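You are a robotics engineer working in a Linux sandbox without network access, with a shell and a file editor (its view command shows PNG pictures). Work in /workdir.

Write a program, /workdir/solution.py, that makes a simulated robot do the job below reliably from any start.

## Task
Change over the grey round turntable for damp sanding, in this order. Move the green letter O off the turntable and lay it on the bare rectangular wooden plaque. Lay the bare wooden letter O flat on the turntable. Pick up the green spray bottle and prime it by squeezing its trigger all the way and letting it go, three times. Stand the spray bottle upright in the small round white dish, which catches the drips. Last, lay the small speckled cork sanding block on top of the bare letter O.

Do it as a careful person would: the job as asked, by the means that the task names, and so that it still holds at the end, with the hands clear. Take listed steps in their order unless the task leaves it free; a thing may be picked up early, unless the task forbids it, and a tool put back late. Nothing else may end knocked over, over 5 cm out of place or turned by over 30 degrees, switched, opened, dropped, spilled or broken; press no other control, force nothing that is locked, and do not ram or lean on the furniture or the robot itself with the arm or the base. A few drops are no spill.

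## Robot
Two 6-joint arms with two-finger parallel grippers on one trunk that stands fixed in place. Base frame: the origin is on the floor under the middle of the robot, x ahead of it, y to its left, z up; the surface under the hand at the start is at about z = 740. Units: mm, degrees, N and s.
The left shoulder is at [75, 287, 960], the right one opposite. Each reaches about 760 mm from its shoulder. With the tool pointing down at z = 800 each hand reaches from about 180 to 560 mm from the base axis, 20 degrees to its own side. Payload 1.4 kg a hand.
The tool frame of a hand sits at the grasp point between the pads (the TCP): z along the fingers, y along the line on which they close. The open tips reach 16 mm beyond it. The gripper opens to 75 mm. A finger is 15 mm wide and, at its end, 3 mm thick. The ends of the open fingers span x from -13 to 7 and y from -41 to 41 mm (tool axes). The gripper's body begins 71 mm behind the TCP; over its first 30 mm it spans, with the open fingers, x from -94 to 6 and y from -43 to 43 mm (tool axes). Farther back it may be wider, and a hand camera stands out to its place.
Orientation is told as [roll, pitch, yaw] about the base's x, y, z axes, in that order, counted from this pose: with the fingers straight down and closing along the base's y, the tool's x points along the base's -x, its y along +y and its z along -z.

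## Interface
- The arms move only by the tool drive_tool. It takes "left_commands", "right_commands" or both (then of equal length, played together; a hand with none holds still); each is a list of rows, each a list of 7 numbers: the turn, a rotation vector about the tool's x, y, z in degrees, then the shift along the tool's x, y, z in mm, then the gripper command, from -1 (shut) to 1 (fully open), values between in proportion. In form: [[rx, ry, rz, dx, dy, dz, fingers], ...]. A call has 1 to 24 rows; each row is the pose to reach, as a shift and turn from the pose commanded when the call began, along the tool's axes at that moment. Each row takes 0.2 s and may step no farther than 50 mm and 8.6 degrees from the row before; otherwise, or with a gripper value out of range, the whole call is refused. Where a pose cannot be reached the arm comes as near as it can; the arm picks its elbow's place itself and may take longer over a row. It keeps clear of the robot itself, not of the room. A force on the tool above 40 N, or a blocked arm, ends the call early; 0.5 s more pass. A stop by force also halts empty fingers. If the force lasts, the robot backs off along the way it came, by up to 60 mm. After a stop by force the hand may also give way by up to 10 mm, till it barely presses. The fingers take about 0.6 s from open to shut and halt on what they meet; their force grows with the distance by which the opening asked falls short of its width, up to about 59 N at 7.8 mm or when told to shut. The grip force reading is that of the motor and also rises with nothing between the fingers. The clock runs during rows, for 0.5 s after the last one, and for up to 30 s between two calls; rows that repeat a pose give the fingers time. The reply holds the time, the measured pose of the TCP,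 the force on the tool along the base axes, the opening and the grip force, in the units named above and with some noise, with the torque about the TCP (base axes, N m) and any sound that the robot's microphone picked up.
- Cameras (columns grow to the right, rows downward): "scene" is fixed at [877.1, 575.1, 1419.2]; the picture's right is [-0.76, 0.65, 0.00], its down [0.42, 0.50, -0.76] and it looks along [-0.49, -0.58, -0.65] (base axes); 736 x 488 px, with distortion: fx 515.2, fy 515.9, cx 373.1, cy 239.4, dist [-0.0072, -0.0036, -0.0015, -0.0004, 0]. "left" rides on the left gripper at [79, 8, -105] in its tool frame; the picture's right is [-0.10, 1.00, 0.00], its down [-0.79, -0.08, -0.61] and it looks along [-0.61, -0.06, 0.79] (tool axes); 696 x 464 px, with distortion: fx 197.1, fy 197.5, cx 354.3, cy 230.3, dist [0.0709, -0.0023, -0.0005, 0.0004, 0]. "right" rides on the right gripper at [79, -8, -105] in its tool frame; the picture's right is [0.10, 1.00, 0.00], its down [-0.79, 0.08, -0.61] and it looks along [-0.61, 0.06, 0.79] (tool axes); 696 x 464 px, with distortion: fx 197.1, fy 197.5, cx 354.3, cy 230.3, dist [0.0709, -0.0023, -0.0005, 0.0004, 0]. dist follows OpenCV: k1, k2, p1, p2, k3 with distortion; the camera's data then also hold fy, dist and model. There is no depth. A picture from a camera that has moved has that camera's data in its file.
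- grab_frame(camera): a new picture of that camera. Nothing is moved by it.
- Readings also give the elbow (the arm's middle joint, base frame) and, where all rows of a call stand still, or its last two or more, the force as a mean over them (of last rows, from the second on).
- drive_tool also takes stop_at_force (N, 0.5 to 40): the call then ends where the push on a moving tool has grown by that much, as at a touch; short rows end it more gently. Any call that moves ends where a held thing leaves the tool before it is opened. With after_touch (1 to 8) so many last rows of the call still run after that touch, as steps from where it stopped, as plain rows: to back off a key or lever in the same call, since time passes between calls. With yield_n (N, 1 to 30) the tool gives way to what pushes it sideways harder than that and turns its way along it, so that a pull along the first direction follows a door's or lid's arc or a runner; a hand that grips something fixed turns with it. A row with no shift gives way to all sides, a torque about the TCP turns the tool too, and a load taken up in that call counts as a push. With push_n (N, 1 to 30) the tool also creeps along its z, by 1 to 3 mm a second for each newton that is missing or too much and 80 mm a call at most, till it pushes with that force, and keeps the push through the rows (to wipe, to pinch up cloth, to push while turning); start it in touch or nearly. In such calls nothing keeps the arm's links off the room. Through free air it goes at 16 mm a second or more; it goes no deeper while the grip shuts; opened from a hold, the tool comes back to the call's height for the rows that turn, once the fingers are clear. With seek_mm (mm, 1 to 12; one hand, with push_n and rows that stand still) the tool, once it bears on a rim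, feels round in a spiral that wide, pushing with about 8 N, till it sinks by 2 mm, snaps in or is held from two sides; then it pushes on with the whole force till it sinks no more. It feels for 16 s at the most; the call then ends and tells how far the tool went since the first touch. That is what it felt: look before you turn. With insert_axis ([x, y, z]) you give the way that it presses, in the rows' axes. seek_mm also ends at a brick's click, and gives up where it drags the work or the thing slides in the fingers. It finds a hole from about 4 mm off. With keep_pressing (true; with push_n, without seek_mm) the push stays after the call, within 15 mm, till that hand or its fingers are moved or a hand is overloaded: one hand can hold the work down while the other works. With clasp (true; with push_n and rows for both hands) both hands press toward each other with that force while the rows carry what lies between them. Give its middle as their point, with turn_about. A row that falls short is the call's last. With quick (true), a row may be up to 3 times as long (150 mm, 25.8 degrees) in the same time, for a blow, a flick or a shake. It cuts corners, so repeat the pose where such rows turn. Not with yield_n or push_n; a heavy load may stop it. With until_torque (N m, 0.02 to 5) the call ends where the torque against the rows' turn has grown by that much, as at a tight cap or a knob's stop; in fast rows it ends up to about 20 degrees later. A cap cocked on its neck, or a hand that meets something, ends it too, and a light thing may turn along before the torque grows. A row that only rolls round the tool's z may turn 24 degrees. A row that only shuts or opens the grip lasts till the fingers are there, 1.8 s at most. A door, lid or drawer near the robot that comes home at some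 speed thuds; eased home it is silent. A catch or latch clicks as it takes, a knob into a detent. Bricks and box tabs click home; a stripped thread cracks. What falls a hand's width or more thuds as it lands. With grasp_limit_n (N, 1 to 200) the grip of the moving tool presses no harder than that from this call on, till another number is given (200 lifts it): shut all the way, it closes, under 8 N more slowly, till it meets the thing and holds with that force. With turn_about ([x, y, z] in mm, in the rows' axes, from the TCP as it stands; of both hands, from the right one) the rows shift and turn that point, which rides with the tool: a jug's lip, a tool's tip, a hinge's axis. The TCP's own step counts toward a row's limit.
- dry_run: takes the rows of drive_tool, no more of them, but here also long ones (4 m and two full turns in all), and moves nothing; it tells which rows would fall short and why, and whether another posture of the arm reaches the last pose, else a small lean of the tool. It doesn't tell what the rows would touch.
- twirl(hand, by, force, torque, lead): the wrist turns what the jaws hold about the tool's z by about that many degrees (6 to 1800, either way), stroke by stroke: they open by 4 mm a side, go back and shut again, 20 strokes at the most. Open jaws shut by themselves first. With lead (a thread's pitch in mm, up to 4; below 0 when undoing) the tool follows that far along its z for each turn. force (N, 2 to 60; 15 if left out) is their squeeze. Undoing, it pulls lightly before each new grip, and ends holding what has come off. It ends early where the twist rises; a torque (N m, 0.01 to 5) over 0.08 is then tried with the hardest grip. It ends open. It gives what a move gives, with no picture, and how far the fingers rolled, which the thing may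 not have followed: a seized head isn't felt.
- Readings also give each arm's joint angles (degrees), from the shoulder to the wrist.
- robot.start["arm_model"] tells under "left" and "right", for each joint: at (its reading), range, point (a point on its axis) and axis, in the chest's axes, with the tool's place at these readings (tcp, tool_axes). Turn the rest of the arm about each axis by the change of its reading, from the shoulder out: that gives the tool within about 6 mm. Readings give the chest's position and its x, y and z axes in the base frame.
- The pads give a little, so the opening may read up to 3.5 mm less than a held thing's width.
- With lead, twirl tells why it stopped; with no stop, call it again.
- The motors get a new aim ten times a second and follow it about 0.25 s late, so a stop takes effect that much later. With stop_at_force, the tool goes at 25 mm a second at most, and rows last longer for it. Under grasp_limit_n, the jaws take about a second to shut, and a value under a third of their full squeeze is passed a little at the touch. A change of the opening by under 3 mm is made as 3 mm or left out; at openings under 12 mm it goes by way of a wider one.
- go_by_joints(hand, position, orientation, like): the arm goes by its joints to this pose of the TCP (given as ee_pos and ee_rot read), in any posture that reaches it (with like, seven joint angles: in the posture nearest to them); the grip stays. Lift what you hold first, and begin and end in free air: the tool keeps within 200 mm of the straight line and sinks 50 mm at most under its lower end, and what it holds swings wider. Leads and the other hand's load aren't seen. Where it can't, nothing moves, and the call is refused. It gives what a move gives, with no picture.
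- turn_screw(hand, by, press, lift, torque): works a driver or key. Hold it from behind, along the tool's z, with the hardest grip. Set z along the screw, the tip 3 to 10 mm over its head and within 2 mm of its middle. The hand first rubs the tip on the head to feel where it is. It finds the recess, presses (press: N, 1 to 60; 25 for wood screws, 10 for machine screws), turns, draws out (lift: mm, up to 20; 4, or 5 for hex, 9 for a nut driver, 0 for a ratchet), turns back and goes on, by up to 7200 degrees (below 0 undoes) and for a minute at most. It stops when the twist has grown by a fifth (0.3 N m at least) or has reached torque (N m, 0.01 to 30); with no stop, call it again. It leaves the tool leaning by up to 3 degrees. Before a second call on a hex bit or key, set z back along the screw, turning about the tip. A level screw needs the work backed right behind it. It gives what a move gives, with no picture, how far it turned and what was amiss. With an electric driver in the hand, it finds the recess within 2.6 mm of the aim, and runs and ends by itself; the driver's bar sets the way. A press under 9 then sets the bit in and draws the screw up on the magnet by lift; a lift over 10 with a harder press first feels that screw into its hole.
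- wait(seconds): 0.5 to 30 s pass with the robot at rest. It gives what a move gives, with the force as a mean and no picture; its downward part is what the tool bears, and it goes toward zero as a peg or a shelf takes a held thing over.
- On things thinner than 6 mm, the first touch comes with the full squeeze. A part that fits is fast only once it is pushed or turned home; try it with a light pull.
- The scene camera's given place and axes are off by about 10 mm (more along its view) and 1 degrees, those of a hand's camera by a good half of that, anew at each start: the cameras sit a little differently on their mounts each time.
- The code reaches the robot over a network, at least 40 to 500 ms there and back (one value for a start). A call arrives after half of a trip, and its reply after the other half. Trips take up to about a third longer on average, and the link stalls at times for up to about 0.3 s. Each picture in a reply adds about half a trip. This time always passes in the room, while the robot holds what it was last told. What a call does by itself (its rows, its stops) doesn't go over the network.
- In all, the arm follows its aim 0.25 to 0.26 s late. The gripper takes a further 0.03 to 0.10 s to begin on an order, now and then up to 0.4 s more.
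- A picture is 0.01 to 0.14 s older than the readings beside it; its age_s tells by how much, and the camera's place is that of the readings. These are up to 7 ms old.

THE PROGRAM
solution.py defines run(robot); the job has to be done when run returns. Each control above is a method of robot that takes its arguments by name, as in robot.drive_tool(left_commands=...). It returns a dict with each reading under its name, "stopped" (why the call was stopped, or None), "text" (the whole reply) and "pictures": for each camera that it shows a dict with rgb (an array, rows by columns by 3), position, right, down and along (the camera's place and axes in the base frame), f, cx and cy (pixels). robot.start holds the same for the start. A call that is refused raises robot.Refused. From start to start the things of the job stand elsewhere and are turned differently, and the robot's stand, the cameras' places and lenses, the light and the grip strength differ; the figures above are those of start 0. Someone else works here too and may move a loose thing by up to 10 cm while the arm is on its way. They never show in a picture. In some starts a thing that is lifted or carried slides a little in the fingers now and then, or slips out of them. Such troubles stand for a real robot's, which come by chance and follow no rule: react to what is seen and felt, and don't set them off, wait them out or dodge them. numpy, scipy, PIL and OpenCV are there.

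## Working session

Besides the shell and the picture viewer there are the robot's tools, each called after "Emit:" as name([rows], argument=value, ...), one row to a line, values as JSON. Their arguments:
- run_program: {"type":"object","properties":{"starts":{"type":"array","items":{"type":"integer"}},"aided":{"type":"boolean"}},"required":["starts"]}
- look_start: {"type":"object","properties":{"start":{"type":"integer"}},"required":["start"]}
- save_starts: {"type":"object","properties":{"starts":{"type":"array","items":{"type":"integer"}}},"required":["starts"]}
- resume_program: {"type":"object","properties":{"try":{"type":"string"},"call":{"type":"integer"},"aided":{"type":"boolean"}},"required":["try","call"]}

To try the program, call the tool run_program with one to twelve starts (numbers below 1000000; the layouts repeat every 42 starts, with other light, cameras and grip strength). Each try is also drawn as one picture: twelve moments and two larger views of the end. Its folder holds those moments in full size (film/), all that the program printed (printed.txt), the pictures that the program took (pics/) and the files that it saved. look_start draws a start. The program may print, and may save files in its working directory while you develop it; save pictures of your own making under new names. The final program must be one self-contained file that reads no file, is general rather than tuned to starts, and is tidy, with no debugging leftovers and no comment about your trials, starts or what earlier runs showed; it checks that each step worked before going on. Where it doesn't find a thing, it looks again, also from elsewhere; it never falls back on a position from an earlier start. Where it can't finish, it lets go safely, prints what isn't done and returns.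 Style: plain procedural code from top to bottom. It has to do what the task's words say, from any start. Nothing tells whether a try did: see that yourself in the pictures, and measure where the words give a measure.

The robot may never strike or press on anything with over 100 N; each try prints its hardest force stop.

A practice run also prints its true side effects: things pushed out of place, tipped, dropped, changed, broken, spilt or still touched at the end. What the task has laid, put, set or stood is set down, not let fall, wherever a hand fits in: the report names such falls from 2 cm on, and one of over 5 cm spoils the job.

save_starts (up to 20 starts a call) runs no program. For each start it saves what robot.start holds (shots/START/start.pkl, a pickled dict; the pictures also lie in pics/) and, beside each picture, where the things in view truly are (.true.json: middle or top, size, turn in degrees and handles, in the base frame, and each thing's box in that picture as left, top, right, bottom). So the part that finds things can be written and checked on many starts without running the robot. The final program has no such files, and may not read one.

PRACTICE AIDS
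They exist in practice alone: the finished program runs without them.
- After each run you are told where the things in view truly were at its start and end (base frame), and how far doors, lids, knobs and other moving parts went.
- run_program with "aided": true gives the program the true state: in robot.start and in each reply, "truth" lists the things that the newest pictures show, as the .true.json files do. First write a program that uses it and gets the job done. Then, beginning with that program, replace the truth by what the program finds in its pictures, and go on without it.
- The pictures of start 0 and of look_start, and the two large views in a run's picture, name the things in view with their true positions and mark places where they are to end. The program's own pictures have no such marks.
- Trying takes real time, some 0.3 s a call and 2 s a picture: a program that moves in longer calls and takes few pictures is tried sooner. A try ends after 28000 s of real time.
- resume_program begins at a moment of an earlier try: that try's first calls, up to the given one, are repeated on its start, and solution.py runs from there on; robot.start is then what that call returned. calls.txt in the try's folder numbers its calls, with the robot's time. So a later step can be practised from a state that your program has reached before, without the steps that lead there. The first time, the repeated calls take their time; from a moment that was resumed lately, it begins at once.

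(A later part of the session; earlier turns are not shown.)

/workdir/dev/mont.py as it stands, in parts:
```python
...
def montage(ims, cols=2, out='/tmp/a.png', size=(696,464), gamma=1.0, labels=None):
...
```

```bash
cd /workdir; cat dev/cam0.py; cat dev/vis0.py; cat dev/mont.py; cat tab.py
```

```text
import numpy as np, cv2
from kin0 import *
def cam_pose(pic):
    R=np.array([pic['right'],pic['down'],pic['along']],float).T
    U,_,V=np.linalg.svd(R)
    return pose(U@V,pic['position'])
def project(pic,P):
    x=P[...,0]/P[...,2]; y=P[...,1]/P[...,2]; k1,k2,p1,p2,k3=pic['dist']
    r=x*x+y*y; g=1+r*(k1+r*(k2+r*k3))
    return np.stack([pic['f']*(x*g+2*p1*x*y+p2*(r+2*x*x))+pic['cx'],pic['fy']*(y*g+p1*(r+2*y*y)+2*p2*x*y)+pic['cy']],-1)
def apply(T,P): return P@T[:3,:3].T+T[:3,3]
inv=np.linalg.inv
def rect(pic,C,T,half,res):
    g=np.arange(-half,half,res); X,Y=np.meshgrid(g,-g)
    P=apply(inv(C)@T,np.stack([X,Y,0*X],-1)); uv=project(pic,P).astype('float32')
    im=cv2.remap(pic['rgb'],uv[...,0],uv[...,1],cv2.INTER_CUBIC)
    return im
def grid(im,half,res,step=10):
    im=im.copy(); o=im.copy()
    for v in range(-int(half//step)*step,int(half)+1,step):
        k=int(round((v+half)/res)); c=(255,0,0) if v==0 else ((255,255,0) if v%50==0 else (0,120,255))
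        cv2.line(o,(k,0),(k,9999),c,1); cv2.line(o,(0,k),(9999,k),c,1)
    return cv2.addWeighted(im,0.65,o,0.35,0)
def flat(x,y,z,yaw): return pose(Rotation.from_euler('z',yaw,degrees=True).as_matrix(),[x,y,z])
import numpy as np, cv2
from cam0 import *
from scipy.ndimage import map_coordinates

def slab(z0,z1,hx,hy,r): return [[z0,-hx,hx,-hy,hy,r],[z1,-hx,hx,-hy,hy,r]]
def turned(rows,cx=0): return [[z,cx-r,cx+r,-r,r,r] for z,r in rows]
LETTER=lambda c:[(c,1,slab(0,31,55,75,45)),(c,-1,slab(0,31,19,39.5,18))]
SHAPES={
 'green':LETTER('mint'),'bare':LETTER('tan'),
 'plaque':[('tan',1,slab(0,18,85,55,18))],
 'block':[('tan',1,slab(0,30,55,31,4))],
 'wheel':[('any',1,turned([(48,107.5),(58,107.5)]))],
 'dish':[('white',1,turned([(0,35),(8,37),(18,46),(28,51)]))],
}
def part_distance(rows,P):
    rows=np.asarray(rows,float)
    x0,x1,y0,y1,r=(np.interp(P[...,2],rows[:,0],rows[:,k]) for k in range(1,6))
    a=np.abs(P[...,0]-(x0+x1)/2)-(x1-x0)/2+r; b=np.abs(P[...,1]-(y0+y1)/2)-(y1-y0)/2+r
    return np.hypot(np.maximum(a,0),np.maximum(b,0))+np.minimum(np.maximum(a,b),0)-r
def distance(parts,P):
    d=np.full(P.shape[:-1],1e4)
    for c,s,rows in parts:
        side=part_distance(rows,P)
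        if s<0: d=np.maximum(d,-side); continue
        h=np.maximum(rows[0][0]-P[...,2],P[...,2]-rows[-1][0])
        d=np.minimum(d,np.hypot(np.maximum(side,0),np.maximum(h,0))+np.minimum(np.maximum(side,h),0))
    return d
def surface(rows,step=4):
    rows=np.asarray(rows,float)
    z=np.linspace(rows[0,0],rows[-1,0],max(2,int((rows[-1,0]-rows[0,0])/step)+1))
    x0,x1,y0,y1,r=(np.interp(z,rows[:,0],rows[:,k])[:,None] for k in range(1,6))
    ax,ay=(x1-x0)/2-r,(y1-y0)/2-r
    cols=[]
    corners=[(1,1),(-1,1),(-1,-1),(1,-1),(1,1)]
    for k in range(4):
        cols+=[(*corners[k],(k+t)*np.pi/2) for t in np.linspace(0,1,2+int(1.57*r.max()/step))]
        n=int(2*(ay if k%2 else ax).max()/step)
        cols+=[(*(np.array(corners[k])*(1-t)+np.array(corners[k+1])*t),(k+1)*np.pi/2) for t in np.linspace(0,1,n+1)[1:-1]]
    u,v,a=np.array(cols).T
    P=np.stack([(x0+x1)/2+u*ax+r*np.cos(a),(y0+y1)/2+v*ay+r*np.sin(a),z[:,None]+0*a],-1)
    s=np.gradient(P[...,0]*np.cos(a)+P[...,1]*np.sin(a),z,axis=0)
    N=np.stack([np.cos(a)+0*s,np.sin(a)+0*s,-s],-1)
    return P,N/np.linalg.norm(N,axis=-1,keepdims=True)
def contour(parts,eye):
    """points, outward normals (perp. to view), crease flag, colour"""
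    out=[]
    for colour,sign,rows in parts:
        P,N=surface(rows); N=N*sign
        f=(N*(eye-P)).sum(-1)
        for Pb,Nb,fb,Pa,Na,fa in ((np.roll(P,1,1),np.roll(N,1,1),np.roll(f,1,1),P,N,f),(P[1:],N[1:],f[1:],P[:-1],N[:-1],f[:-1])):
            k=fa*fb<0; t=(fa[k]/(fa[k]-fb[k]))[:,None]
            out.append((Pa[k]*(1-t)+Pb[k]*t,Na[k]*(1-t)+Nb[k]*t,np.zeros(k.sum(),bool),np.full(k.sum(),colour)))
        for i,up in ((0,-1),(-1,1)):
            g=up*(eye[2]-P[i,:,2]); k=(g>0)|(f[i]>0)
            n=np.abs(g)[:,None]*N[i]+np.abs(f[i])[:,None]*np.array([0,0,up])
            both=(g>0)&(f[i]>0)
            n[both]=(g[:,None]*N[i]-f[i][:,None]*np.array([0,0,up]))[both]
            out.append((P[i][k],n[k],both[k],np.full(k.sum(),colour)))
    P,N,crease,colour=(np.concatenate(x) for x in zip(*out))
    return P,N/np.linalg.norm(N,axis=1,keepdims=True),crease,colour
def ramp(v,a,b): return np.clip((v-a)/(b-a),0,1)
def colours(rgb):
    h,s,v=cv2.split(cv2.cvtColor(cv2.GaussianBlur(rgb.astype('float32')/255,(0,0),0.6),cv2.COLOR_RGB2HSV))
    return dict(tan=ramp(h,14,20)*ramp(h,56,48)*ramp(s,.15,.25)*ramp(v,.12,.2),
      mint=ramp(h,115,130)*ramp(h,180,170)*ramp(s,.12,.22)*ramp(v,.12,.2),
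      green=ramp(h,90,105)*ramp(h,160,150)*ramp(s,.3,.45)*ramp(v,.08,.14),
      orange=ramp(h,14,20)*ramp(h,56,48)*ramp(s,.45,.6)*ramp(v,.2,.3),
      white=ramp(s,.3,.2)*ramp(v,.35,.55),any=ramp(v,.15,.3))
def sample(im,uv):
    return cv2.remap(im,uv[...,0].astype('float32'),uv[...,1].astype('float32'),cv2.INTER_LINEAR,borderMode=cv2.BORDER_REPLICATE)
def visible(P,scene):
    t=np.linalg.norm(P,axis=1,keepdims=True)
    Q=P[:,None]*(1-np.minimum(np.r_[np.arange(2,30,2),np.arange(30,260,5)]/t,0.9))[...,None]
    ok=np.ones(len(P),bool)
    for parts,T in scene:
        ok&=distance(parts,apply(inv(T),Q)).min(1)>-0.4
    return ok
def edges(pic,parts,T,scene):
    P,N,crease,col=contour(parts,inv(T)[:3,3])
    Q=apply(T,P); ok=Q[:,2]>20
    P,N,crease,col,Q=P[ok],N[ok],crease[ok],col[ok],Q[ok]
    uv=project(pic,Q); H,W=pic['rgb'].shape[:2]
    ok=(uv>3).all(1)&(uv<[W-4,H-4]).all(1)&(np.abs(Q[:,:2]/Q[:,2:]).max(1)<2)
    ok[ok]=visible(Q[ok],scene)
    tg=project(pic,Q+np.cross(Q/np.linalg.norm(Q,axis=1,keepdims=True),N@T[:3,:3].T))-uv
    n=np.stack([tg[:,1],-tg[:,0]],1); n/=np.linalg.norm(n,axis=1,keepdims=True)
    return P[ok],uv[ok],n[ok],crease[ok],col[ok]
def response(pic,uv,n,crease,col,reach):
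    s=np.arange(-reach-3,reach+3.1,0.5); line=uv[:,None]+s[:,None]*n[:,None]
    c=sample(pic['f32'],line); p=np.zeros(line.shape[:2],'float32')
    for k in set(col): p[col==k]=sample(pic['cls'][k],line[col==k])
    g=np.linalg.norm(c[:,7:-5]-c[:,5:-7],axis=-1)
    lvl=np.linalg.norm(c[:,6:-6],axis=-1)
    pin=(p[:,:-12]+p[:,2:-10]+p[:,3:-9])/3; pout=(p[:,12:]+p[:,10:-2]+p[:,9:-3])/3
    w=np.where(crease[:,None],0.4*pin*pout,pin*(1-0.7*pout))
    return s[6:-6],g,w*g/(g+0.03+0.05*lvl)
def match(pic,uv,n,crease,col,reach):
    s,g,w=response(pic,uv,n,crease,col,reach)
    peak=np.zeros_like(w); peak[:,1:-1]=w[:,1:-1]*(g[:,1:-1]>=g[:,2:])*(g[:,1:-1]>=g[:,:-2])
    k=np.clip((peak*np.exp(-0.5*(s/reach)**2)).argmax(1),1,len(s)-2); i=np.arange(len(k))
    a,b,c=g[i,k-1],g[i,k],g[i,k+1]
    return s[k]+0.5*np.clip(0.5*(a-c)/np.minimum(a-2*b+c,-1e-6),-0.5,0.5),peak[i,k]
def prep(pic):
    pic['f32']=cv2.GaussianBlur(pic['rgb'].astype('float32')/255,(0,0),0.6); pic['cls']=colours(pic['rgb']); return pic
def twist(x): return pose(Rotation.from_rotvec(np.radians(x[3:6])).as_matrix(),x[:3])
def fit(pic,place,x,sig,reaches=(12,8,5,3,2,2),extra=(),shapes=SHAPES):
    x=np.array(x,float); x0=x*0
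    for reach in reaches:
        Ts=place(x); scene=[(shapes[k],T) for k,T in Ts.items()]+list(extra)
        obs={}
        for k,T in Ts.items():
            P,uv,n,cr,col=edges(pic,shapes[k],T,scene)
            if len(P)<5: continue
            d,w=match(pic,uv,n,cr,col,reach)
            obs[k]=(P,uv+d[:,None]*n,n,w)
        def res(x):
            Ts=place(x)
            return np.concatenate([((project(pic,apply(Ts[k],o[0]))-o[1])*o[2]).sum(1) for k,o in obs.items()])
        w0=np.concatenate([o[3] for o in obs.values()])
        for it in range(4):
            r=res(x); J=np.stack([(res(x+e*1e-2)-r)*100 for e in np.eye(len(x))],1)
            w=w0/(1+(r/(0.3*reach))**2)
            A=J.T@(w[:,None]*J)+np.diag(1/np.array(sig,float)**2)
            x=x-np.linalg.solve(A,J.T@(w*r)+(x-x0)/np.array(sig,float)**2)
    r=res(x)
    return x,float((w0*(np.abs(r)<1)).mean()),obs
def shift(pic,Ts,reach=40,shapes=SHAPES):
    scene=[(shapes[k],T) for k,T in Ts.items()]
    E=[edges(pic,shapes[k],T,scene) for k,T in Ts.items()]
    uv,n,cr,col=(np.concatenate(x) for x in list(zip(*E))[1:])
    g=np.arange(-reach,reach+1,4.); best=[]
    uv,n,cr,col=uv[::3],n[::3],cr[::3],col[::3]
    for a in g:
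        for b in g:
            best.append((response(pic,uv+[a,b],n,cr,col,3)[2].max(1).mean(),a,b))
    return max(best)
def draw(pic,Ts,zoom=2,shapes=SHAPES):
    im=cv2.resize(pic['rgb'],None,fx=zoom,fy=zoom,interpolation=cv2.INTER_CUBIC)
    scene=[(shapes[k],T) for k,T in Ts.items()]
    for k,T in Ts.items():
        P,uv,n,cr,col=edges(pic,shapes[k],T,scene)
        for p,c in zip(uv,cr): cv2.circle(im,tuple(int(v) for v in np.round(((p+.5)*zoom-.5)*16)),14,(0,0,255) if c else (255,0,0),-1,cv2.LINE_AA,4)
    return im
NAMES={'green':'ring letter','bare':'bare oh letter','plaque':'bare plaque','block':'sanding block','dish':'mixing dish','wheel':'banding wheel top','bottle':'water mister'}
def true_poses(things):
    d={t['name']:t for t in things}; out={}
    for k,n in NAMES.items():
        if n not in d: continue
        t=d[n]; c=t.get('centre',t.get('top'))
        out[k]=flat(c[0],c[1],t['foot_top_z'][0] if 'foot_top_z' in t else 740,t['yaw'])
    return out
SHAPES['wheel']=[('any',1,turned([(48,110),(58,110)]))]
SHAPES['bottle']=[('green',1,[[z,-a,a,-b,b,r] for z,a,b,r in [(0,37,22,18),(5,40.5,25.5,22),(74,40.5,25.5,22),(82,38.5,24.5,21),(100,30,21,19),(130,14.5,13.5,13.5),(138,12.7,12.7,12.7),(161,12.7,12.7,12.7)]]),
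 ('orange',1,turned([(161,15.7),(181,15.7)])),('orange',1,turned([(181,10),(192,10)])),
 ('white',1,[[181,30,39,-13,13,3],[191,15,38,-13,13,3],[193,-10,37.5,-13,13,3],[203,-45,35.5,-13,13,3],[212,-45,33,-13,13,3],[221,-45,25,-13,13,3],[224,-45,-20,-12,12,3]]),
 ('orange',1,[[205,-58,-45,-8,8,1],[221,-58,-45,-8,8,1]]),
 ('orange',1,[[154,-45,-39,-5,5,1],[175,-47.3,-39.5,-5.5,5.5,1],[200,-40,-31,-5.5,5.5,1]])]
_tp=true_poses
def true_poses(things):
    W=_tp(things)
    if 'bottle' in W: W['bottle']=W['bottle']@flat(8.7,0,0,0)
    return W
import cv2, numpy as np
def montage(ims, cols=2, out='/tmp/a.png', size=(696,464), gamma=1.0, labels=None):
    ims=[cv2.resize(np.ascontiguousarray(i),size,interpolation=cv2.INTER_CUBIC if i.shape[1]<size[0] else cv2.INTER_AREA) for i in ims]
    if gamma!=1: ims=[(255*(i/255.)**gamma).astype('uint8') for i in ims]
    if labels:
        for i,l in zip(ims,labels): cv2.putText(i,str(l),(5,18),0,0.55,(255,255,0),2)
    while len(ims)%cols: ims.append(ims[0]*0)
    m=np.vstack([np.hstack(ims[k:k+cols]) for k in range(0,len(ims),cols)])
    cv2.imwrite(out,m[...,::-1])
import json, glob, pickle, numpy as np, os
names=['ring letter','bare plaque','bare oh letter','banding wheel top','water mister','mixing dish','sanding block']
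def truth(i):
    d={}
    for c in ('left','right','scene'):
        for t in json.load(open(f'shots/{i}/pics/000_{c}.true.json'))['things']:
            d[t['name']]=t
    return d
ids=sorted(int(x) for x in os.listdir('shots'))
if __name__=='__main__':
  for i in ids:
    d=truth(i); s=pickle.load(open(f'shots/{i}/start.pkl','rb'))
    row=f'{i:3d} '
    for n in names:
        if n not in d: row+=' MISSING |'; continue
        t=d[n]; c=t.get('centre',t.get('top'))
        row+=f'{c[0]:4.0f},{c[1]:4.0f},{c[2]:3.0f} {t["yaw"]:4.0f}|'
    print(row)
  for i in ids:
    s=pickle.load(open(f'shots/{i}/start.pkl','rb'))
    p=s['pictures']['scene']
    print(i,s['left_ee_pos'],s['right_ee_pos'],s['chest position'],p['position'],p['f'],s['pictures']['left']['f'],s['pictures']['left']['rgb'].shape)
```

```bash
cd /workdir; cat dev/plan0.py; cat dev/explore2.py; cat dev/fitlog.py
```

```text
from vis0 import *
def gripper(w):
    f=[[-85,-100,6,0,25],[-70,-100,6,0,25],[-55,-72,6,0,19],[-35,-50,6,0,12],[0,-19,6,0,5],[16,-5,6,0,2.5]]
    h=w/2
    return [('d',1,[[z,a,b,h+c,h+d,1] for z,a,b,c,d in f]),('d',1,[[z,a,b,-h-d,-h-c,1] for z,a,b,c,d in f]),
      ('d',1,[[-102,-95,6,-46,46,2],[-71,-95,6,-46,46,2]]),('d',1,turned([(-200,29),(-100,29)],-44)),
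      ('d',1,[[-135,-95,-44,-17,17,2],[-100,-95,-44,-17,17,2]]),
      ('d',1,[[-138,-20,90,-12,12,2],[-116,-20,90,-12,12,2]]),('d',1,[[-148,76,94,-20,20,2],[-128,68,106,-20,20,2],[-105,76,94,-20,20,2]])]
def cloud(parts,step): return np.concatenate([surface(r,step)[0].reshape(-1,3) for c,s,r in parts if s>0])
def thin(P,d):
    return P[np.unique(np.round(P/d).astype(int),axis=0,return_index=True)[1]]
G75=gripper(75)
BODY=thin(cloud(G75,10),18); BODY=BODY[BODY[:,2]<-45]
def tips(w):
    P=cloud(gripper(w)[:2],7); return thin(P[P[:,2]>=-45],5)
SOLID=dict(SHAPES)
SOLID['wheel']=SHAPES['wheel']+[('d',1,turned([(0,76),(48,76)]))]
SOLID['beam']=[('any',1,[[800,-80,160,-430,430,0.1],[860,-80,160,-430,430,0.1]]),('d',1,turned([(860,30),(1500,30)],-20)),('d',1,turned([(0,70),(800,70)],0))]
for n in ('aitch','ell','tee'): SOLID[n]=[('d',1,slab(0,31,55,75,2))]
def world(P,W,skip=()):
    d=P[...,2]-740
    for n,T in W.items():
        if n in skip: continue
        d=np.minimum(d,distance(SOLID[n],(P-T[:3,3])@T[:3,:3]))
    return d
def clearance(hand,T,q,W,w,target):
    P=np.einsum('nij,kj->nki',T[:,:3,:3],BODY)+T[:,None,:3,3]
    c=world(P,W).min(1)
    J=fk(hand,q)[1]; t=np.linspace(0,1,8)[:,None]
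    A=np.concatenate([J[:,k,None]*(1-t)+J[:,k+1,None]*t for k in range(3)],1)
    c=np.minimum(c,world(A[:,2:],W).min(1)-38)
    sh=np.array([60,300*SIDE[hand],0]); 
    c=np.minimum(c,np.where(P[...,2]<1010,np.hypot(P[...,0]-sh[0],P[...,1]-sh[1])-55,999).min(1))
    P=np.einsum('nij,kj->nki',T[:,:3,:3],tips(w))+T[:,None,:3,3]
    return c,world(P,W,[target]).min(1)
def letter_grasps():
    G=[];info=[]
    pts=[((37,y),90) for y in (-20,-10,0,10,20)]+[((37*np.cos(np.radians(a))*(1+0.035*np.sin(np.radians(2*a))),21+37*np.sin(np.radians(a))*(1+0.035*np.sin(np.radians(2*a)))),90+a) for a in range(15,180,15)]
    for flip in (0,180):
      for (x,y),a in pts:
        for d in (0,180):
          for t in range(-20,66,5):
            T=flat(0,0,0,flip)@tool([x,y,0],a+d,t)
            lo=apply(T,np.array([[6,0,16],[-5,0,16.]]))[:,2].min()
            T[2,3]=7-lo
            G.append(T); info.append((x,y,a,t))
    return np.array(G),np.array(info)
def block_grasps():
    G=[];info=[]
    for x in (-25,0,25):
        for d in (0,180):
          for t in range(-20,66,5):
            T=tool([x,0,0],d,t); lo=apply(T,np.array([[6,0,16],[-5,0,16.]]))[:,2].min(); T[2,3]=7-lo
            G.append(T); info.append((x,0,d,t))
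    return np.array(G),np.array(info)
def score(hand,T,W,w,target,lift=50):
    """smallest of the margins (ik margin, body clearance)"""
    q,m=ik(hand,T); U=T.copy(); U[:,2,3]+=lift; m=np.minimum(m,ik(hand,U)[1]+3)
    out=np.full((len(T),2),-99.); out[:,0]=m
    k=m>0
    if k.any():
        c,f=clearance(hand,T[k],q[k],W,w,target); out[k,1]=np.where(f>2,c,np.minimum(c,f-2))
    return out

LOG = []
def snap(robot, r, cams, tag):
    for c in cams:
        g = robot.grab_frame(camera=c)
        LOG.append(dict(tag=tag, cam=c, pic=g['pictures'][c], read={k: v for k, v in r.items() if k not in ('pictures', 'text', 'truth')}))

def visit(robot, hand, T, cams, tag):
    try:
        go(robot, hand, T)
    except robot.Refused as e:
        print(tag, 'refused', e); return
    r = robot.wait(seconds=0.5)
    snap(robot, r, cams, tag)
    return r

def run(robot):
    rng = np.random.default_rng(int(abs(robot.start['left_ee_pos'][0]) * 10))
    things = robot.start['truth']
    mid = np.mean([t['centre'][:2] for t in things if t['name'] in ('ring letter', 'bare oh letter', 'sanding block', 'water mister')], 0)
    for hand in SIDE:
        visit(robot, hand, tool([230, 480 * SIDE[hand], 1080], 40 * SIDE[hand], 20), [], 'park')
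    for hand in SIDE:
        n = 0
        while n < 20:
            q = rng.uniform([-55, -30, 14, -20, 45, -100], [55, 70, 150, 85, 135, 100])
            T, J = fk(hand, q); T = T[0]
            cam = T[:3, :3] @ [79, 0, -115] + T[:3, 3]; view = T[:3, :3] @ [-0.45, 0, 0.89]
            d = np.r_[mid, 780] - cam
            if not 1030 < T[2, 3] < 1120 or cam[2] < 1030 or T[0, 3] < 230 or cam[0] < 170 or T[1, 3] * SIDE[hand] < -150 or view @ d / np.linalg.norm(d) < 0.88:
                continue
            visit(robot, hand, T, [hand], f'{hand}{n}'); n += 1
        visit(robot, hand, tool([230, 480 * SIDE[hand], 1080], 40 * SIDE[hand], 20), [], 'park')
    pickle.dump((things, LOG), open('log.pkl', 'wb'))
    if abs(robot.start['left_ee_pos'][0] - 259.4) < 0.3:
        for tilt in (50, 60, 75, 90):
            T = tool([620, -400, 900], -10, tilt)
            visit(robot, 'right', T, [], 'a')
            rows = [[0, 0, 0, *[float(v) for v in T[:3, :3].T @ [0, 0, -8 * k]], 1] for k in range(1, 22)]
            r = robot.drive_tool(right_commands=rows, stop_at_force=8)
            print(tilt, r['stopped'], r['right_ee_pos'], r['right_ee_rot'], r['right_contact_force'], r['right_ft_torque'])
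            r = robot.wait(seconds=0.5); print(r['right_ee_pos'], r['right_contact_force'])
            snap(robot, r, ['right'], f'touch{tilt}')
            r = robot.drive_tool(right_commands=[[0, 0, 0, *[float(v) for v in T[:3, :3].T @ [0, 0, 20 * k]], 1] for k in range(1, 4)])
            print(r['right_ee_pos'], r['right_ee_rot'])
    pickle.dump((things, LOG), open('log.pkl', 'wb'))
import sys; sys.path.insert(0,'dev'); sys.path.insert(0,'.')
from plan0 import *; from mont import *
from tab import truth
np.set_printoptions(precision=1,suppress=True,linewidth=200)
def job(i):
    things,L=pickle.load(open(f'runs/006_start{i}/log.pkl','rb'))
    W=true_poses(truth(i).values()); out=[]; last={}
    for l in L:
        if l['tag'].startswith('touch'): continue
        hand=l['cam']; p=prep(l['pic']); C=cam_pose(p); M=inv(read_pose(l['read'],hand))@C
        place=lambda x:{n:inv(C@twist(x))@T for n,T in W.items()}
        best=None
        starts=[np.zeros(6)]+([last[hand]] if hand in last else [])
        for x in starts:
            s,a,b=shift(p,place(x),32)
            x=x+np.array([0,0,0,np.degrees(b/p['f'])*0.8,-np.degrees(a/p['f'])*0.8,0])
            x,sc,obs=fit(p,place,x,[25,25,25,6,6,6],reaches=(20,20,14,12,8,8,5,3,2,2),extra=[(G75,inv(M))])
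            if best is None or sc>best[1]: best=(x,sc,sum(len(o[0]) for o in obs.values()))
        if best[1]>0.25: last[hand]=best[0]
        out.append(dict(hand=hand,q=read_q(l['read'],hand),T=read_pose(l['read'],hand),C=C,M=M,x=best[0],sc=best[1],n=best[2]))
    return out
if __name__=='__main__':
    from multiprocessing import Pool
    R=dict(zip((0,1,8,11),Pool(2).map(job,(0,1,8,11))))
    pickle.dump(R,open('dev/errdata.pkl','wb'))
    for o in R[0]: print(o['hand'][0],o['q'],o['x'],round(o['sc'],2),o['n'])
```

View /workdir/start0/pics/000_scene.png

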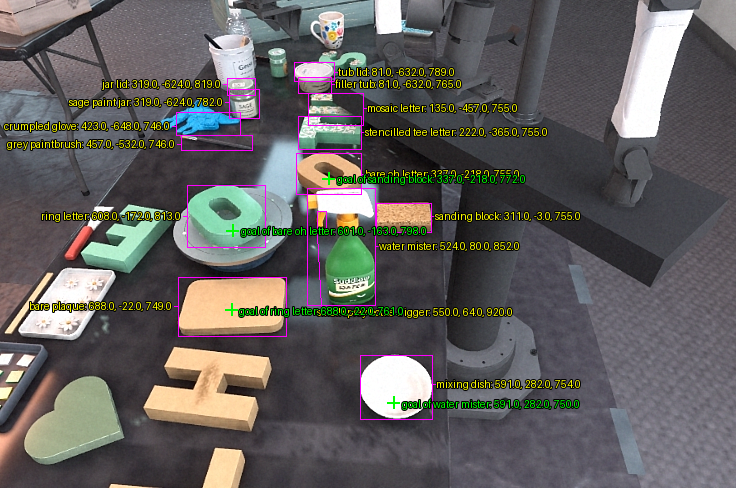

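```bash
cd /workdir; python tab.py | cut -c1-175; cat shots/0/pics/000_scene.true.json | python -c "
import json,sys
d=json.load(sys.stdin)
for t in d['things']:
    if t['name'] in ('ring letter','water mister','banding wheel top','mixing dish') or 'trigger' in t['name']: print(t)
print([k for k in d if k!='things'])"
```

```text
  0  608,-172,813    1| 688, -22,749  -38| 337,-218,755    6| 601,-163,798 -135| 524,  80,852  149| 591, 282,754 -137| 311,  -3,755  140|
  1  626,  18,813 -170| 670, 169,749    9| 507,-190,755  -83| 640,  10,798  -90| 445,  98,852   96| 419, 363,754  143| 293,-114,755   82|
  2  584,-195,813   47| 657,   8,749  -46| 386,-273,755   77| 601,-163,798 -135| 560, 185,852 -135| 748, 258,754 -132| 299,  29,755   20|
  3  582,-170,813  100| 698,   8,749  134| 284,-106,755 -150| 601,-163,798 -135| 487, 198,852 -139| 691, 291,754  -17| 517,  14,755  109|
  4  661,-146,813  -32| 718,  20,749  -49| 416,-215,755 -104| MISSING | 492, 164,852  146| 748, 313,754   11| 395,  43,755 -142|
  5  622,-162,813   68| 687,  -4,749  135| 346,-260,755 -128| 601,-163,798 -135| 541, 209,852 -122| 702, 243,754  -41| 346, -54,755  144|
  6  678, -59,813 -116| 627, 120,749    6| 491,-260,755 -157| 690, -40,798  -90| 335,  61,852   87| 346, 192,754 -104| 482, -34,755 -154|
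  7  575,-247,813  127| 665, -76,749  141| 389,-372,755  -51| 601,-233,798 -135| 389,  81,852 -132| 563, 130,754  158| 446,-114,755 -124|
  8  666, -17,813   93| 627, 164,749  172| 422,-186,755  -10| 640,  10,798  -90| 277,  10,852   52| 411, 385,754 -104| 412,  95,755   21|
  9  606,-143,813  112| 664, -18,749  -48| 429,-227,755  -44| 601,-163,798 -135| 559, 150,852  121| 649, 318,754   -9| 331,-124,755 -145|
 10  609,-135,813   57| 716, -33,749  149| 284,-158,755   62| 601,-163,798 -135| 474, 176,852    2| 631, 231,754  -79| 445,   0,755  149|
 11  574,-153,813   46| 673,  10,749  115| 383,-136,755 -147| 601,-163,798 -135| 429,  80,852   77| 721, 262,754  127| 304,  13,755  -91|
 12  579, 363,813   22| 560, 560,749    0| 399, 139,755  164| 590, 360,798  -90| 266, 372,853   -1| 379, 618,754    7| 396, 352,755 -157|
 13  588, 282,813   -7| 574, 492,749  179| 306, 106,755   45| 590, 310,798  -90| 413, 486,852   38| 332, 622,754   44| 329, 291,755  163|
 14  637,-146,813   59| 699,  43,749  -32| 415,-235,755  140| 636,-127,798 -135| 540, 228,852  123| 760, 279,754  133| 430,  30,755   59|
 15  549,-184,813 -163| 675, -66,749  121| 238,-168,755   38| 566,-198,798 -135| 416, -90,852   84| 610, 287,754  172| 321,  75,755 -133|
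 16  687,  -8,813   15| 604, 153,749 -176| 601,-290,755 -164| 690, -40,798  -90| 348, -23,852  143| 467, 321,754 -118| 366,-184,755   49|
 17  614,-175,813 -104| 678,   1,749  -56| 312,-156,755   55| 601,-163,798 -135| 431, 112,852  122| 598, 304,754 -120| 332,  37,755 -135|
 18  570,-164,813   52| 689,  22,749  -44| 283,-160,755  -81| 601,-163,798 -135| 494,  97,852  -58| 655, 289,754   43| 406,  14,755  156|
 19  597,-148,813  -51| 703, -20,749  151| 342,-216,755  157| 601,-163,798 -135| 437,  -8,852   46| 634, 167,754   52| 330,  13,755 -115|
 20  568,-155,813 -130| 692,  -3,749  -49| 382,-233,755 -119| 601,-163,798 -135| 468,  97,852  120| 576, 201,754  -15| 298, -28,755 -158|
 21  559, 341,813   -3| 573, 530,749  158| 325, 153,755  -97| 540, 360,798  -90| 356, 547,852 -175| 207, 560,754  178| 218, 351,755  145|
 22  618,-157,813   34| 663,  13,749  126| 368,-181,755   58| 601,-163,798 -135| 381,  55,852  125| 595, 211,754 -124| 481, -33,755  132|
 23  643,-114,813  137| 678,  97,749  135| 295, -87,755 -174| 636,-127,798 -135| 380,  69,852   56| 612, 302,754 -105| 486, -31,755 -100|
 24  585,-169,813  136| 689,   9,749  -55| 356,-228,755   52| MISSING | 422,  77,852  -25| 588, 222,754 -106| 489, -57,755  -34|
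 25  687, -18,813  -42| 635, 137,749    4| 587,-224,755   28| 690, -40,798  -90| 367,  63,852 -174| 442, 345,754  -60| 511, -54,755  173|
 26  503, 303,813  177| 579, 490,749  174| 386,  91,755  -12| 540, 310,798  -90| 389, 471,852  103| 312, 641,754  -61| 301, 360,755   81|
 27  547,-197,813 -143| 654, -47,749  117| 304,-232,755 -117| 566,-198,798 -135| 544,  85,852  -72| 488, 235,754  -47| 264, -47,755   79|
 29  605,-146,813   21| 726, -47,749  -61| 280, -83,755   29| 601,-163,798 -135| 586,  71,852  -37| 554, 258,754  109| 422, -16,755 -153|
 30  586,-165,813  145| 721,   0,749  -45| 315,-172,755  -57| 601,-163,798 -135| 513, 114,852  -60| 572, 251,754  154| 443, -79,755  155|
 31  637, -98,813  -29| 711,  35,749  -28| 308, -64,755 -125| 636,-127,798 -135| 524, 112,852  -45| 568, 231,754    5| 375, 100,755 -170|
 32  571, 364,813   33| 627, 510,749 -177| 493,  82,755   91| 590, 360,798  -90| 251, 450,852 -129| 280, 601,754  -76| 262, 282,755   48|
 33  538, 332,813   43| 510, 501,749   -7| 368,  83,755   11| 540, 310,798  -90| 202, 466,852    1| 286, 662,754  137| 328, 283,755 -162|
 34  615,-147,813 -172| 728, -44,749  -63| 397,-115,755  167| 601,-163,798 -135| 470, 178,852  -33| 610, 245,754  -46| 293,  12,755 -128|
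 35  617,  11,813   93| 602, 169,749    5| 578,-240,755   29| 640,  10,798  -90| 295,  70,852  -24| 404, 292,754   18| 320,-106,755  117|
 36  299,-587,813  -38| 510,-560,749  -90|  98,-514,755  173| 310,-590,798  180| 390,-383,852  128| 603,-374,754   -4| 268,-229,755 -153|
 37  631,-230,813 -129| 726, -80,749  137| 277,-153,755  -44| 636,-198,798 -135| 595,  51,852  163| 738, 222,754  171| 442, -91,755  -21|
 38  573,-228,813   49| 695, -90,749  -28| 345,-204,755  112| 601,-233,798 -135| 414,  78,852  -23| 575,  94,754  117| 433, -93,755  132|
 39  570, 328,813 -171| 560, 510,749    0| 561,  91,755 -108| 590, 310,798  -90| 425, 335,852  176| 344, 523,754  163| 291, 321,755  172|
 40  502, 321,813    2| 604, 499,749    8| 446,  51,755   64| 540, 310,798  -90| 256, 402,852 -167| 184, 646,754  179| 304, 215,755   86|
 41  559, 292,813  161| 591, 490,749    0| 365,  95,755 -163| 540, 310,798  -90| 207, 432,852  -81| 341, 519,754    4| 311, 300,755  154|
 42  608,-172,813    1| 688, -22,749  -38| 337,-218,755    6| 601,-163,798 -135| 524,  80,852  149| 591, 282,754 -137| 311,  -3,755  140|
 43  626,  18,813 -170| 670, 169,749    9| 507,-190,755  -83| 640,  10,798  -90| 445,  97,852   96| 419, 363,754  143| 293,-114,755   82|
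 84  608,-173,813    1| 688, -22,749  -38| 337,-218,755    6| 601,-163,798 -135| 524,  80,852  149| 591, 281,754 -137| 311,  -3,755  140|
 85  626,  18,813 -170| 670, 169,749    9| 507,-190,755  -83| 640,  10,798  -90| 445,  97,852   96| 419, 363,754  143| 293,-114,755   82|
 86  584,-195,813   47| 657,   8,749  -46| 386,-273,755   77| 601,-163,798 -135| 560, 185,852 -135| 748, 258,754 -132| 299,  29,755   20|
0 [259.4, 86.2, 993.6] [250.3, -477.1, 990.8] [0.2, 0.0, 960.0] [ 877.1  575.1 1419.2] 515.2 197.1 (464, 696, 3)
1 [284.6, 171.7, 1032.3] [271.5, -448.4, 988.2] [0.1, -0.1, 960.0] [1347.6 -145.4 1850.6] 656.7 197.1 (464, 696, 3)
2 [262.3, 79.4, 991.8] [253.1, -473.5, 990.0] [-0.0, 0.1, 960.1] [ 965.2 -790.7 1855.3] 656.7 197.1 (464, 696, 3)
3 [287.6, 171.9, 991.5] [268.3, -457.6, 989.7] [0.0, 0.1, 960.0] [1018.5 -240.3 1639.6] 596.1 197.1 (464, 696, 3)
4 [294.7, 156.3, 1017.9] [262.1, -459.8, 993.1] [0.0, -0.2, 960.0] [1525.9  493.3 1555.5] 656.7 197.1 (464, 696, 3)
5 [264.3, 74.9, 992.0] [287.4, -167.9, 1012.5] [-0.1, 0.1, 959.8] [1086.8 -443.4 1934.1] 656.7 197.1 (464, 696, 3)
6 [306.9, 129.5, 992.2] [288.2, -164.7, 991.1] [0.1, -0.0, 960.0] [ 998.4 -219.8 1574.7] 470.2 197.1 (464, 696, 3)
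7 [268.2, 53.6, 992.2] [333.7, -262.9, 1023.9] [0.1, 0.1, 959.9] [ 841.  -337.4 1627. ] 515.3 197.1 (464, 696, 3)
8 [286.8, 170.6, 991.9] [259.6, -84.7, 992.5] [-0.1, -0.0, 960.0] [1054.6  -67.7 1434.5] 492.9 197.1 (464, 696, 3)
9 [302.1, 143.1, 991.9] [253.0, -473.7, 989.5] [-0.1, -0.2, 960.2] [1047.1  -12.9 1678.1] 656.7 197.1 (464, 696, 3)
10 [309.4, 121.1, 992.1] [259.6, -464.2, 1021.8] [0.2, 0.0, 960.1] [ 576.4 -571.  1645.4] 579.0 197.1 (464, 696, 3)
11 [259.7, 86.1, 992.0] [294.1, -154.6, 1030.8] [0.1, -0.0, 960.0] [1138.5   98.9 1510.6] 594.4 197.1 (464, 696, 3)
12 [245.9, 311.8, 876.5] [246.3, -311.1, 877.7] [0.1, 0.1, 959.9] [1801.3 -113.9 1839.4] 656.7 197.1 (464, 696, 3)
13 [274.4, 342.7, 1033.3] [270.7, 3.8, 992.1] [0.0, 0.0, 959.9] [1474.9   97.3 1534.9] 656.7 197.1 (464, 696, 3)
14 [257.3, 90.0, 1023.7] [264.9, -460.5, 990.1] [-0.1, -0.1, 959.9] [1212.7 -158.5 1484.4] 578.3 197.1 (464, 696, 3)
15 [269.7, 47.0, 992.1] [322.5, -223.2, 991.3] [-0.0, 0.1, 960.3] [1166.3  656.9 1720.7] 656.7 197.1 (464, 696, 3)
16 [272.2, 443.5, 987.1] [305.4, -132.5, 992.0] [0.1, 0.2, 959.9] [1142.4  419.1 1406.3] 609.9 197.1 (464, 696, 3)
17 [257.8, 86.6, 991.8] [258.7, -463.8, 1024.3] [0.2, 0.0, 959.8] [1225.1 -165.6 1420.7] 619.2 197.1 (464, 696, 3)
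18 [258.3, 86.6, 1024.7] [257.0, -468.9, 989.7] [-0.1, 0.2, 960.0] [1403.3  139.5 1763.5] 656.7 197.1 (464, 696, 3)
19 [267.5, 49.4, 992.5] [239.8, -487.3, 1016.4] [-0.0, -0.2, 959.9] [ 894.4 -421.4 1604.8] 593.4 197.1 (464, 696, 3)
20 [258.2, 84.7, 1017.7] [285.3, -173.5, 991.8] [0.1, -0.1, 960.2] [ 928.1  193.4 1583.6] 549.7 197.1 (464, 696, 3)
21 [265.0, 290.9, 991.1] [394.4, -301.3, 884.5] [0.1, -0.2, 960.0] [1267.1  -39.3 1862.4] 656.7 197.1 (464, 696, 3)
22 [261.6, 75.1, 992.1] [288.9, -166.1, 1012.7] [0.0, -0.1, 960.0] [1036.9  214.3 1469.2] 587.7 197.1 (464, 696, 3)
23 [311.2, 118.3, 992.4] [308.6, -124.4, 992.0] [-0.1, 0.1, 960.0] [1226.4  -87.8 1401.9] 656.7 197.1 (464, 696, 3)
24 [315.5, 111.5, 992.2] [244.3, -482.8, 989.8] [-0.0, 0.0, 960.0] [ 662.5  655.  1407.4] 510.6 197.1 (464, 696, 3)
25 [259.6, 87.1, 991.3] [309.6, -122.3, 992.4] [-0.3, 0.2, 960.1] [1063.6 -422.3 1386.4] 496.3 197.1 (464, 696, 3)
26 [244.1, 372.6, 1028.7] [397.3, -302.7, 884.6] [-0.1, 0.1, 960.0] [-441.7 1004.8 1616. ] 656.7 197.1 (464, 696, 3)
27 [260.6, 79.7, 992.0] [239.5, -488.1, 990.3] [0.1, -0.1, 960.0] [1566.4 -154.6 2019.7] 656.7 197.1 (464, 696, 3)
29 [298.0, 147.7, 1013.9] [257.8, -469.5, 989.8] [0.1, -0.2, 960.1] [ 712.7  624.9 1452.9] 535.9 197.1 (464, 696, 3)
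30 [313.4, 111.5, 992.6] [252.0, -475.6, 989.7] [0.0, -0.0, 960.1] [1074.7  603.  1767.3] 656.7 197.1 (464, 696, 3)
31 [298.8, 145.5, 991.9] [269.0, -451.3, 989.2] [-0.1, -0.0, 960.0] [1082.3  584.1 1769.8] 656.7 197.1 (464, 696, 3)
32 [294.4, 407.8, 991.8] [270.6, 21.9, 990.4] [0.1, -0.0, 959.9] [1091.4  249.2 1464.6] 543.6 197.1 (464, 696, 3)
33 [259.1, 296.2, 990.8] [399.3, -301.2, 884.0] [-0.0, -0.0, 959.8] [ 626.3 1339.6 2240.5] 656.7 197.1 (464, 696, 3)
34 [251.5, 105.4, 1030.0] [292.4, -158.2, 991.7] [0.1, 0.1, 960.1] [1040.8  369.6 1413.9] 579.7 197.1 (464, 696, 3)
35 [315.0, 107.2, 992.3] [258.9, -88.8, 991.6] [0.1, 0.1, 960.0] [1202.6  417.1 1806.7] 656.7 197.1 (464, 696, 3)
36 [306.6, 300.1, 1030.9] [298.4, -432.6, 1030.5] [-0.2, -0.2, 959.7] [ 647.4  392.4 1607. ] 656.7 197.1 (464, 696, 3)
37 [263.0, 75.4, 991.9] [242.0, -485.3, 990.5] [0.0, 0.0, 960.0] [ 648.9 -810.  1514.4] 623.8 197.1 (464, 696, 3)
38 [264.9, 62.6, 1022.5] [230.6, -494.9, 990.1] [0.2, 0.1, 960.0] [ 468.1 -798.9 1439.6] 604.9 197.1 (464, 696, 3)
39 [296.1, 381.5, 991.5] [271.7, 11.2, 992.0] [0.1, 0.1, 959.9] [ 323.2  991.6 1331.8] 564.3 197.1 (464, 696, 3)
40 [295.0, 440.4, 991.0] [272.6, 16.5, 991.6] [-0.1, -0.1, 960.1] [1128.1  838.7 1785.4] 656.7 197.1 (464, 696, 3)
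41 [295.8, 328.5, 992.0] [396.2, -302.3, 884.2] [0.1, 0.1, 959.8] [1099.   109.8 1463. ] 602.7 197.1 (464, 696, 3)
42 [305.1, 135.3, 996.0] [299.2, -145.0, 991.8] [0.0, 0.0, 959.9] [ 935.6  452.7 1495. ] 511.9 197.1 (464, 696, 3)
43 [234.5, 137.7, 1034.8] [271.2, -448.5, 988.2] [-0.1, 0.0, 960.0] [1112.4 -793.2 1709. ] 656.7 197.1 (464, 696, 3)
84 [313.4, 121.8, 997.2] [287.7, -168.0, 1032.0] [-0.2, 0.1, 960.2] [1304.5 -699.1 1523.3] 656.7 197.1 (464, 696, 3)
85 [252.8, 100.1, 1025.5] [271.3, -448.8, 988.4] [-0.1, 0.0, 960.0] [1401.3  -58.6 1805. ] 656.7 197.1 (464, 696, 3)
86 [248.8, 114.7, 1023.1] [253.2, -473.6, 990.2] [0.0, 0.1, 959.9] [1186.  -265.4 1490.1] 561.9 197.1 (464, 696, 3)
{'name': 'ring letter', 'centre': [608.0, -172.0, 813.0], 'size': [110.0, 150.0, 31.0], 'yaw': 1.0, 'tilt': 0, 'foot_top_z': [798.0, 829.0], 'box': [187, 185, 265, 247]}
{'name': 'banding wheel top', 'top': [601.0, -163.0, 798.0], 'size': [152.0, 152.0], 'yaw': -135.0}
{'name': 'water mister', 'centre': [524.0, 80.0, 852.0], 'size': [99.0, 52.0, 225.0], 'yaw': 149.0, 'tilt': 0, 'foot_top_z': [740.0, 965.0], 'box': [307, 188, 375, 305]}
{'name': 'small spray bottle trigger', 'centre': [550.0, 64.0, 920.0], 'handles': [[556.0, 60.0, 915.0]], 'moves': 'turns', 'axis': [0.52, 0.85, 0.0], 'pivot': [547.0, 66.0, 943.0], 'now': -0.0, 'shut_open': [0.0, 20.0], 'box': [317, 211, 326, 234]}
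{'name': 'mixing dish', 'centre': [591.0, 282.0, 754.0], 'size': [104.0, 101.0, 28.0], 'yaw': -137.0, 'tilt': 0, 'foot_top_z': [740.0, 768.0], 'box': [360, 355, 432, 419]}
['time_s']
```

```bash
cd /workdir; python - <<'E'
import sys; sys.path.insert(0,'dev')
import pickle, cv2
from mont import *
ids=[1,3,4,10,12,19,23,36,39]
montage([pickle.load(open(f'shots/{i}/start.pkl','rb'))['pictures']['scene']['rgb'] for i in ids],3,size=(660,438),labels=ids)
E
```

```text
(no output)
```

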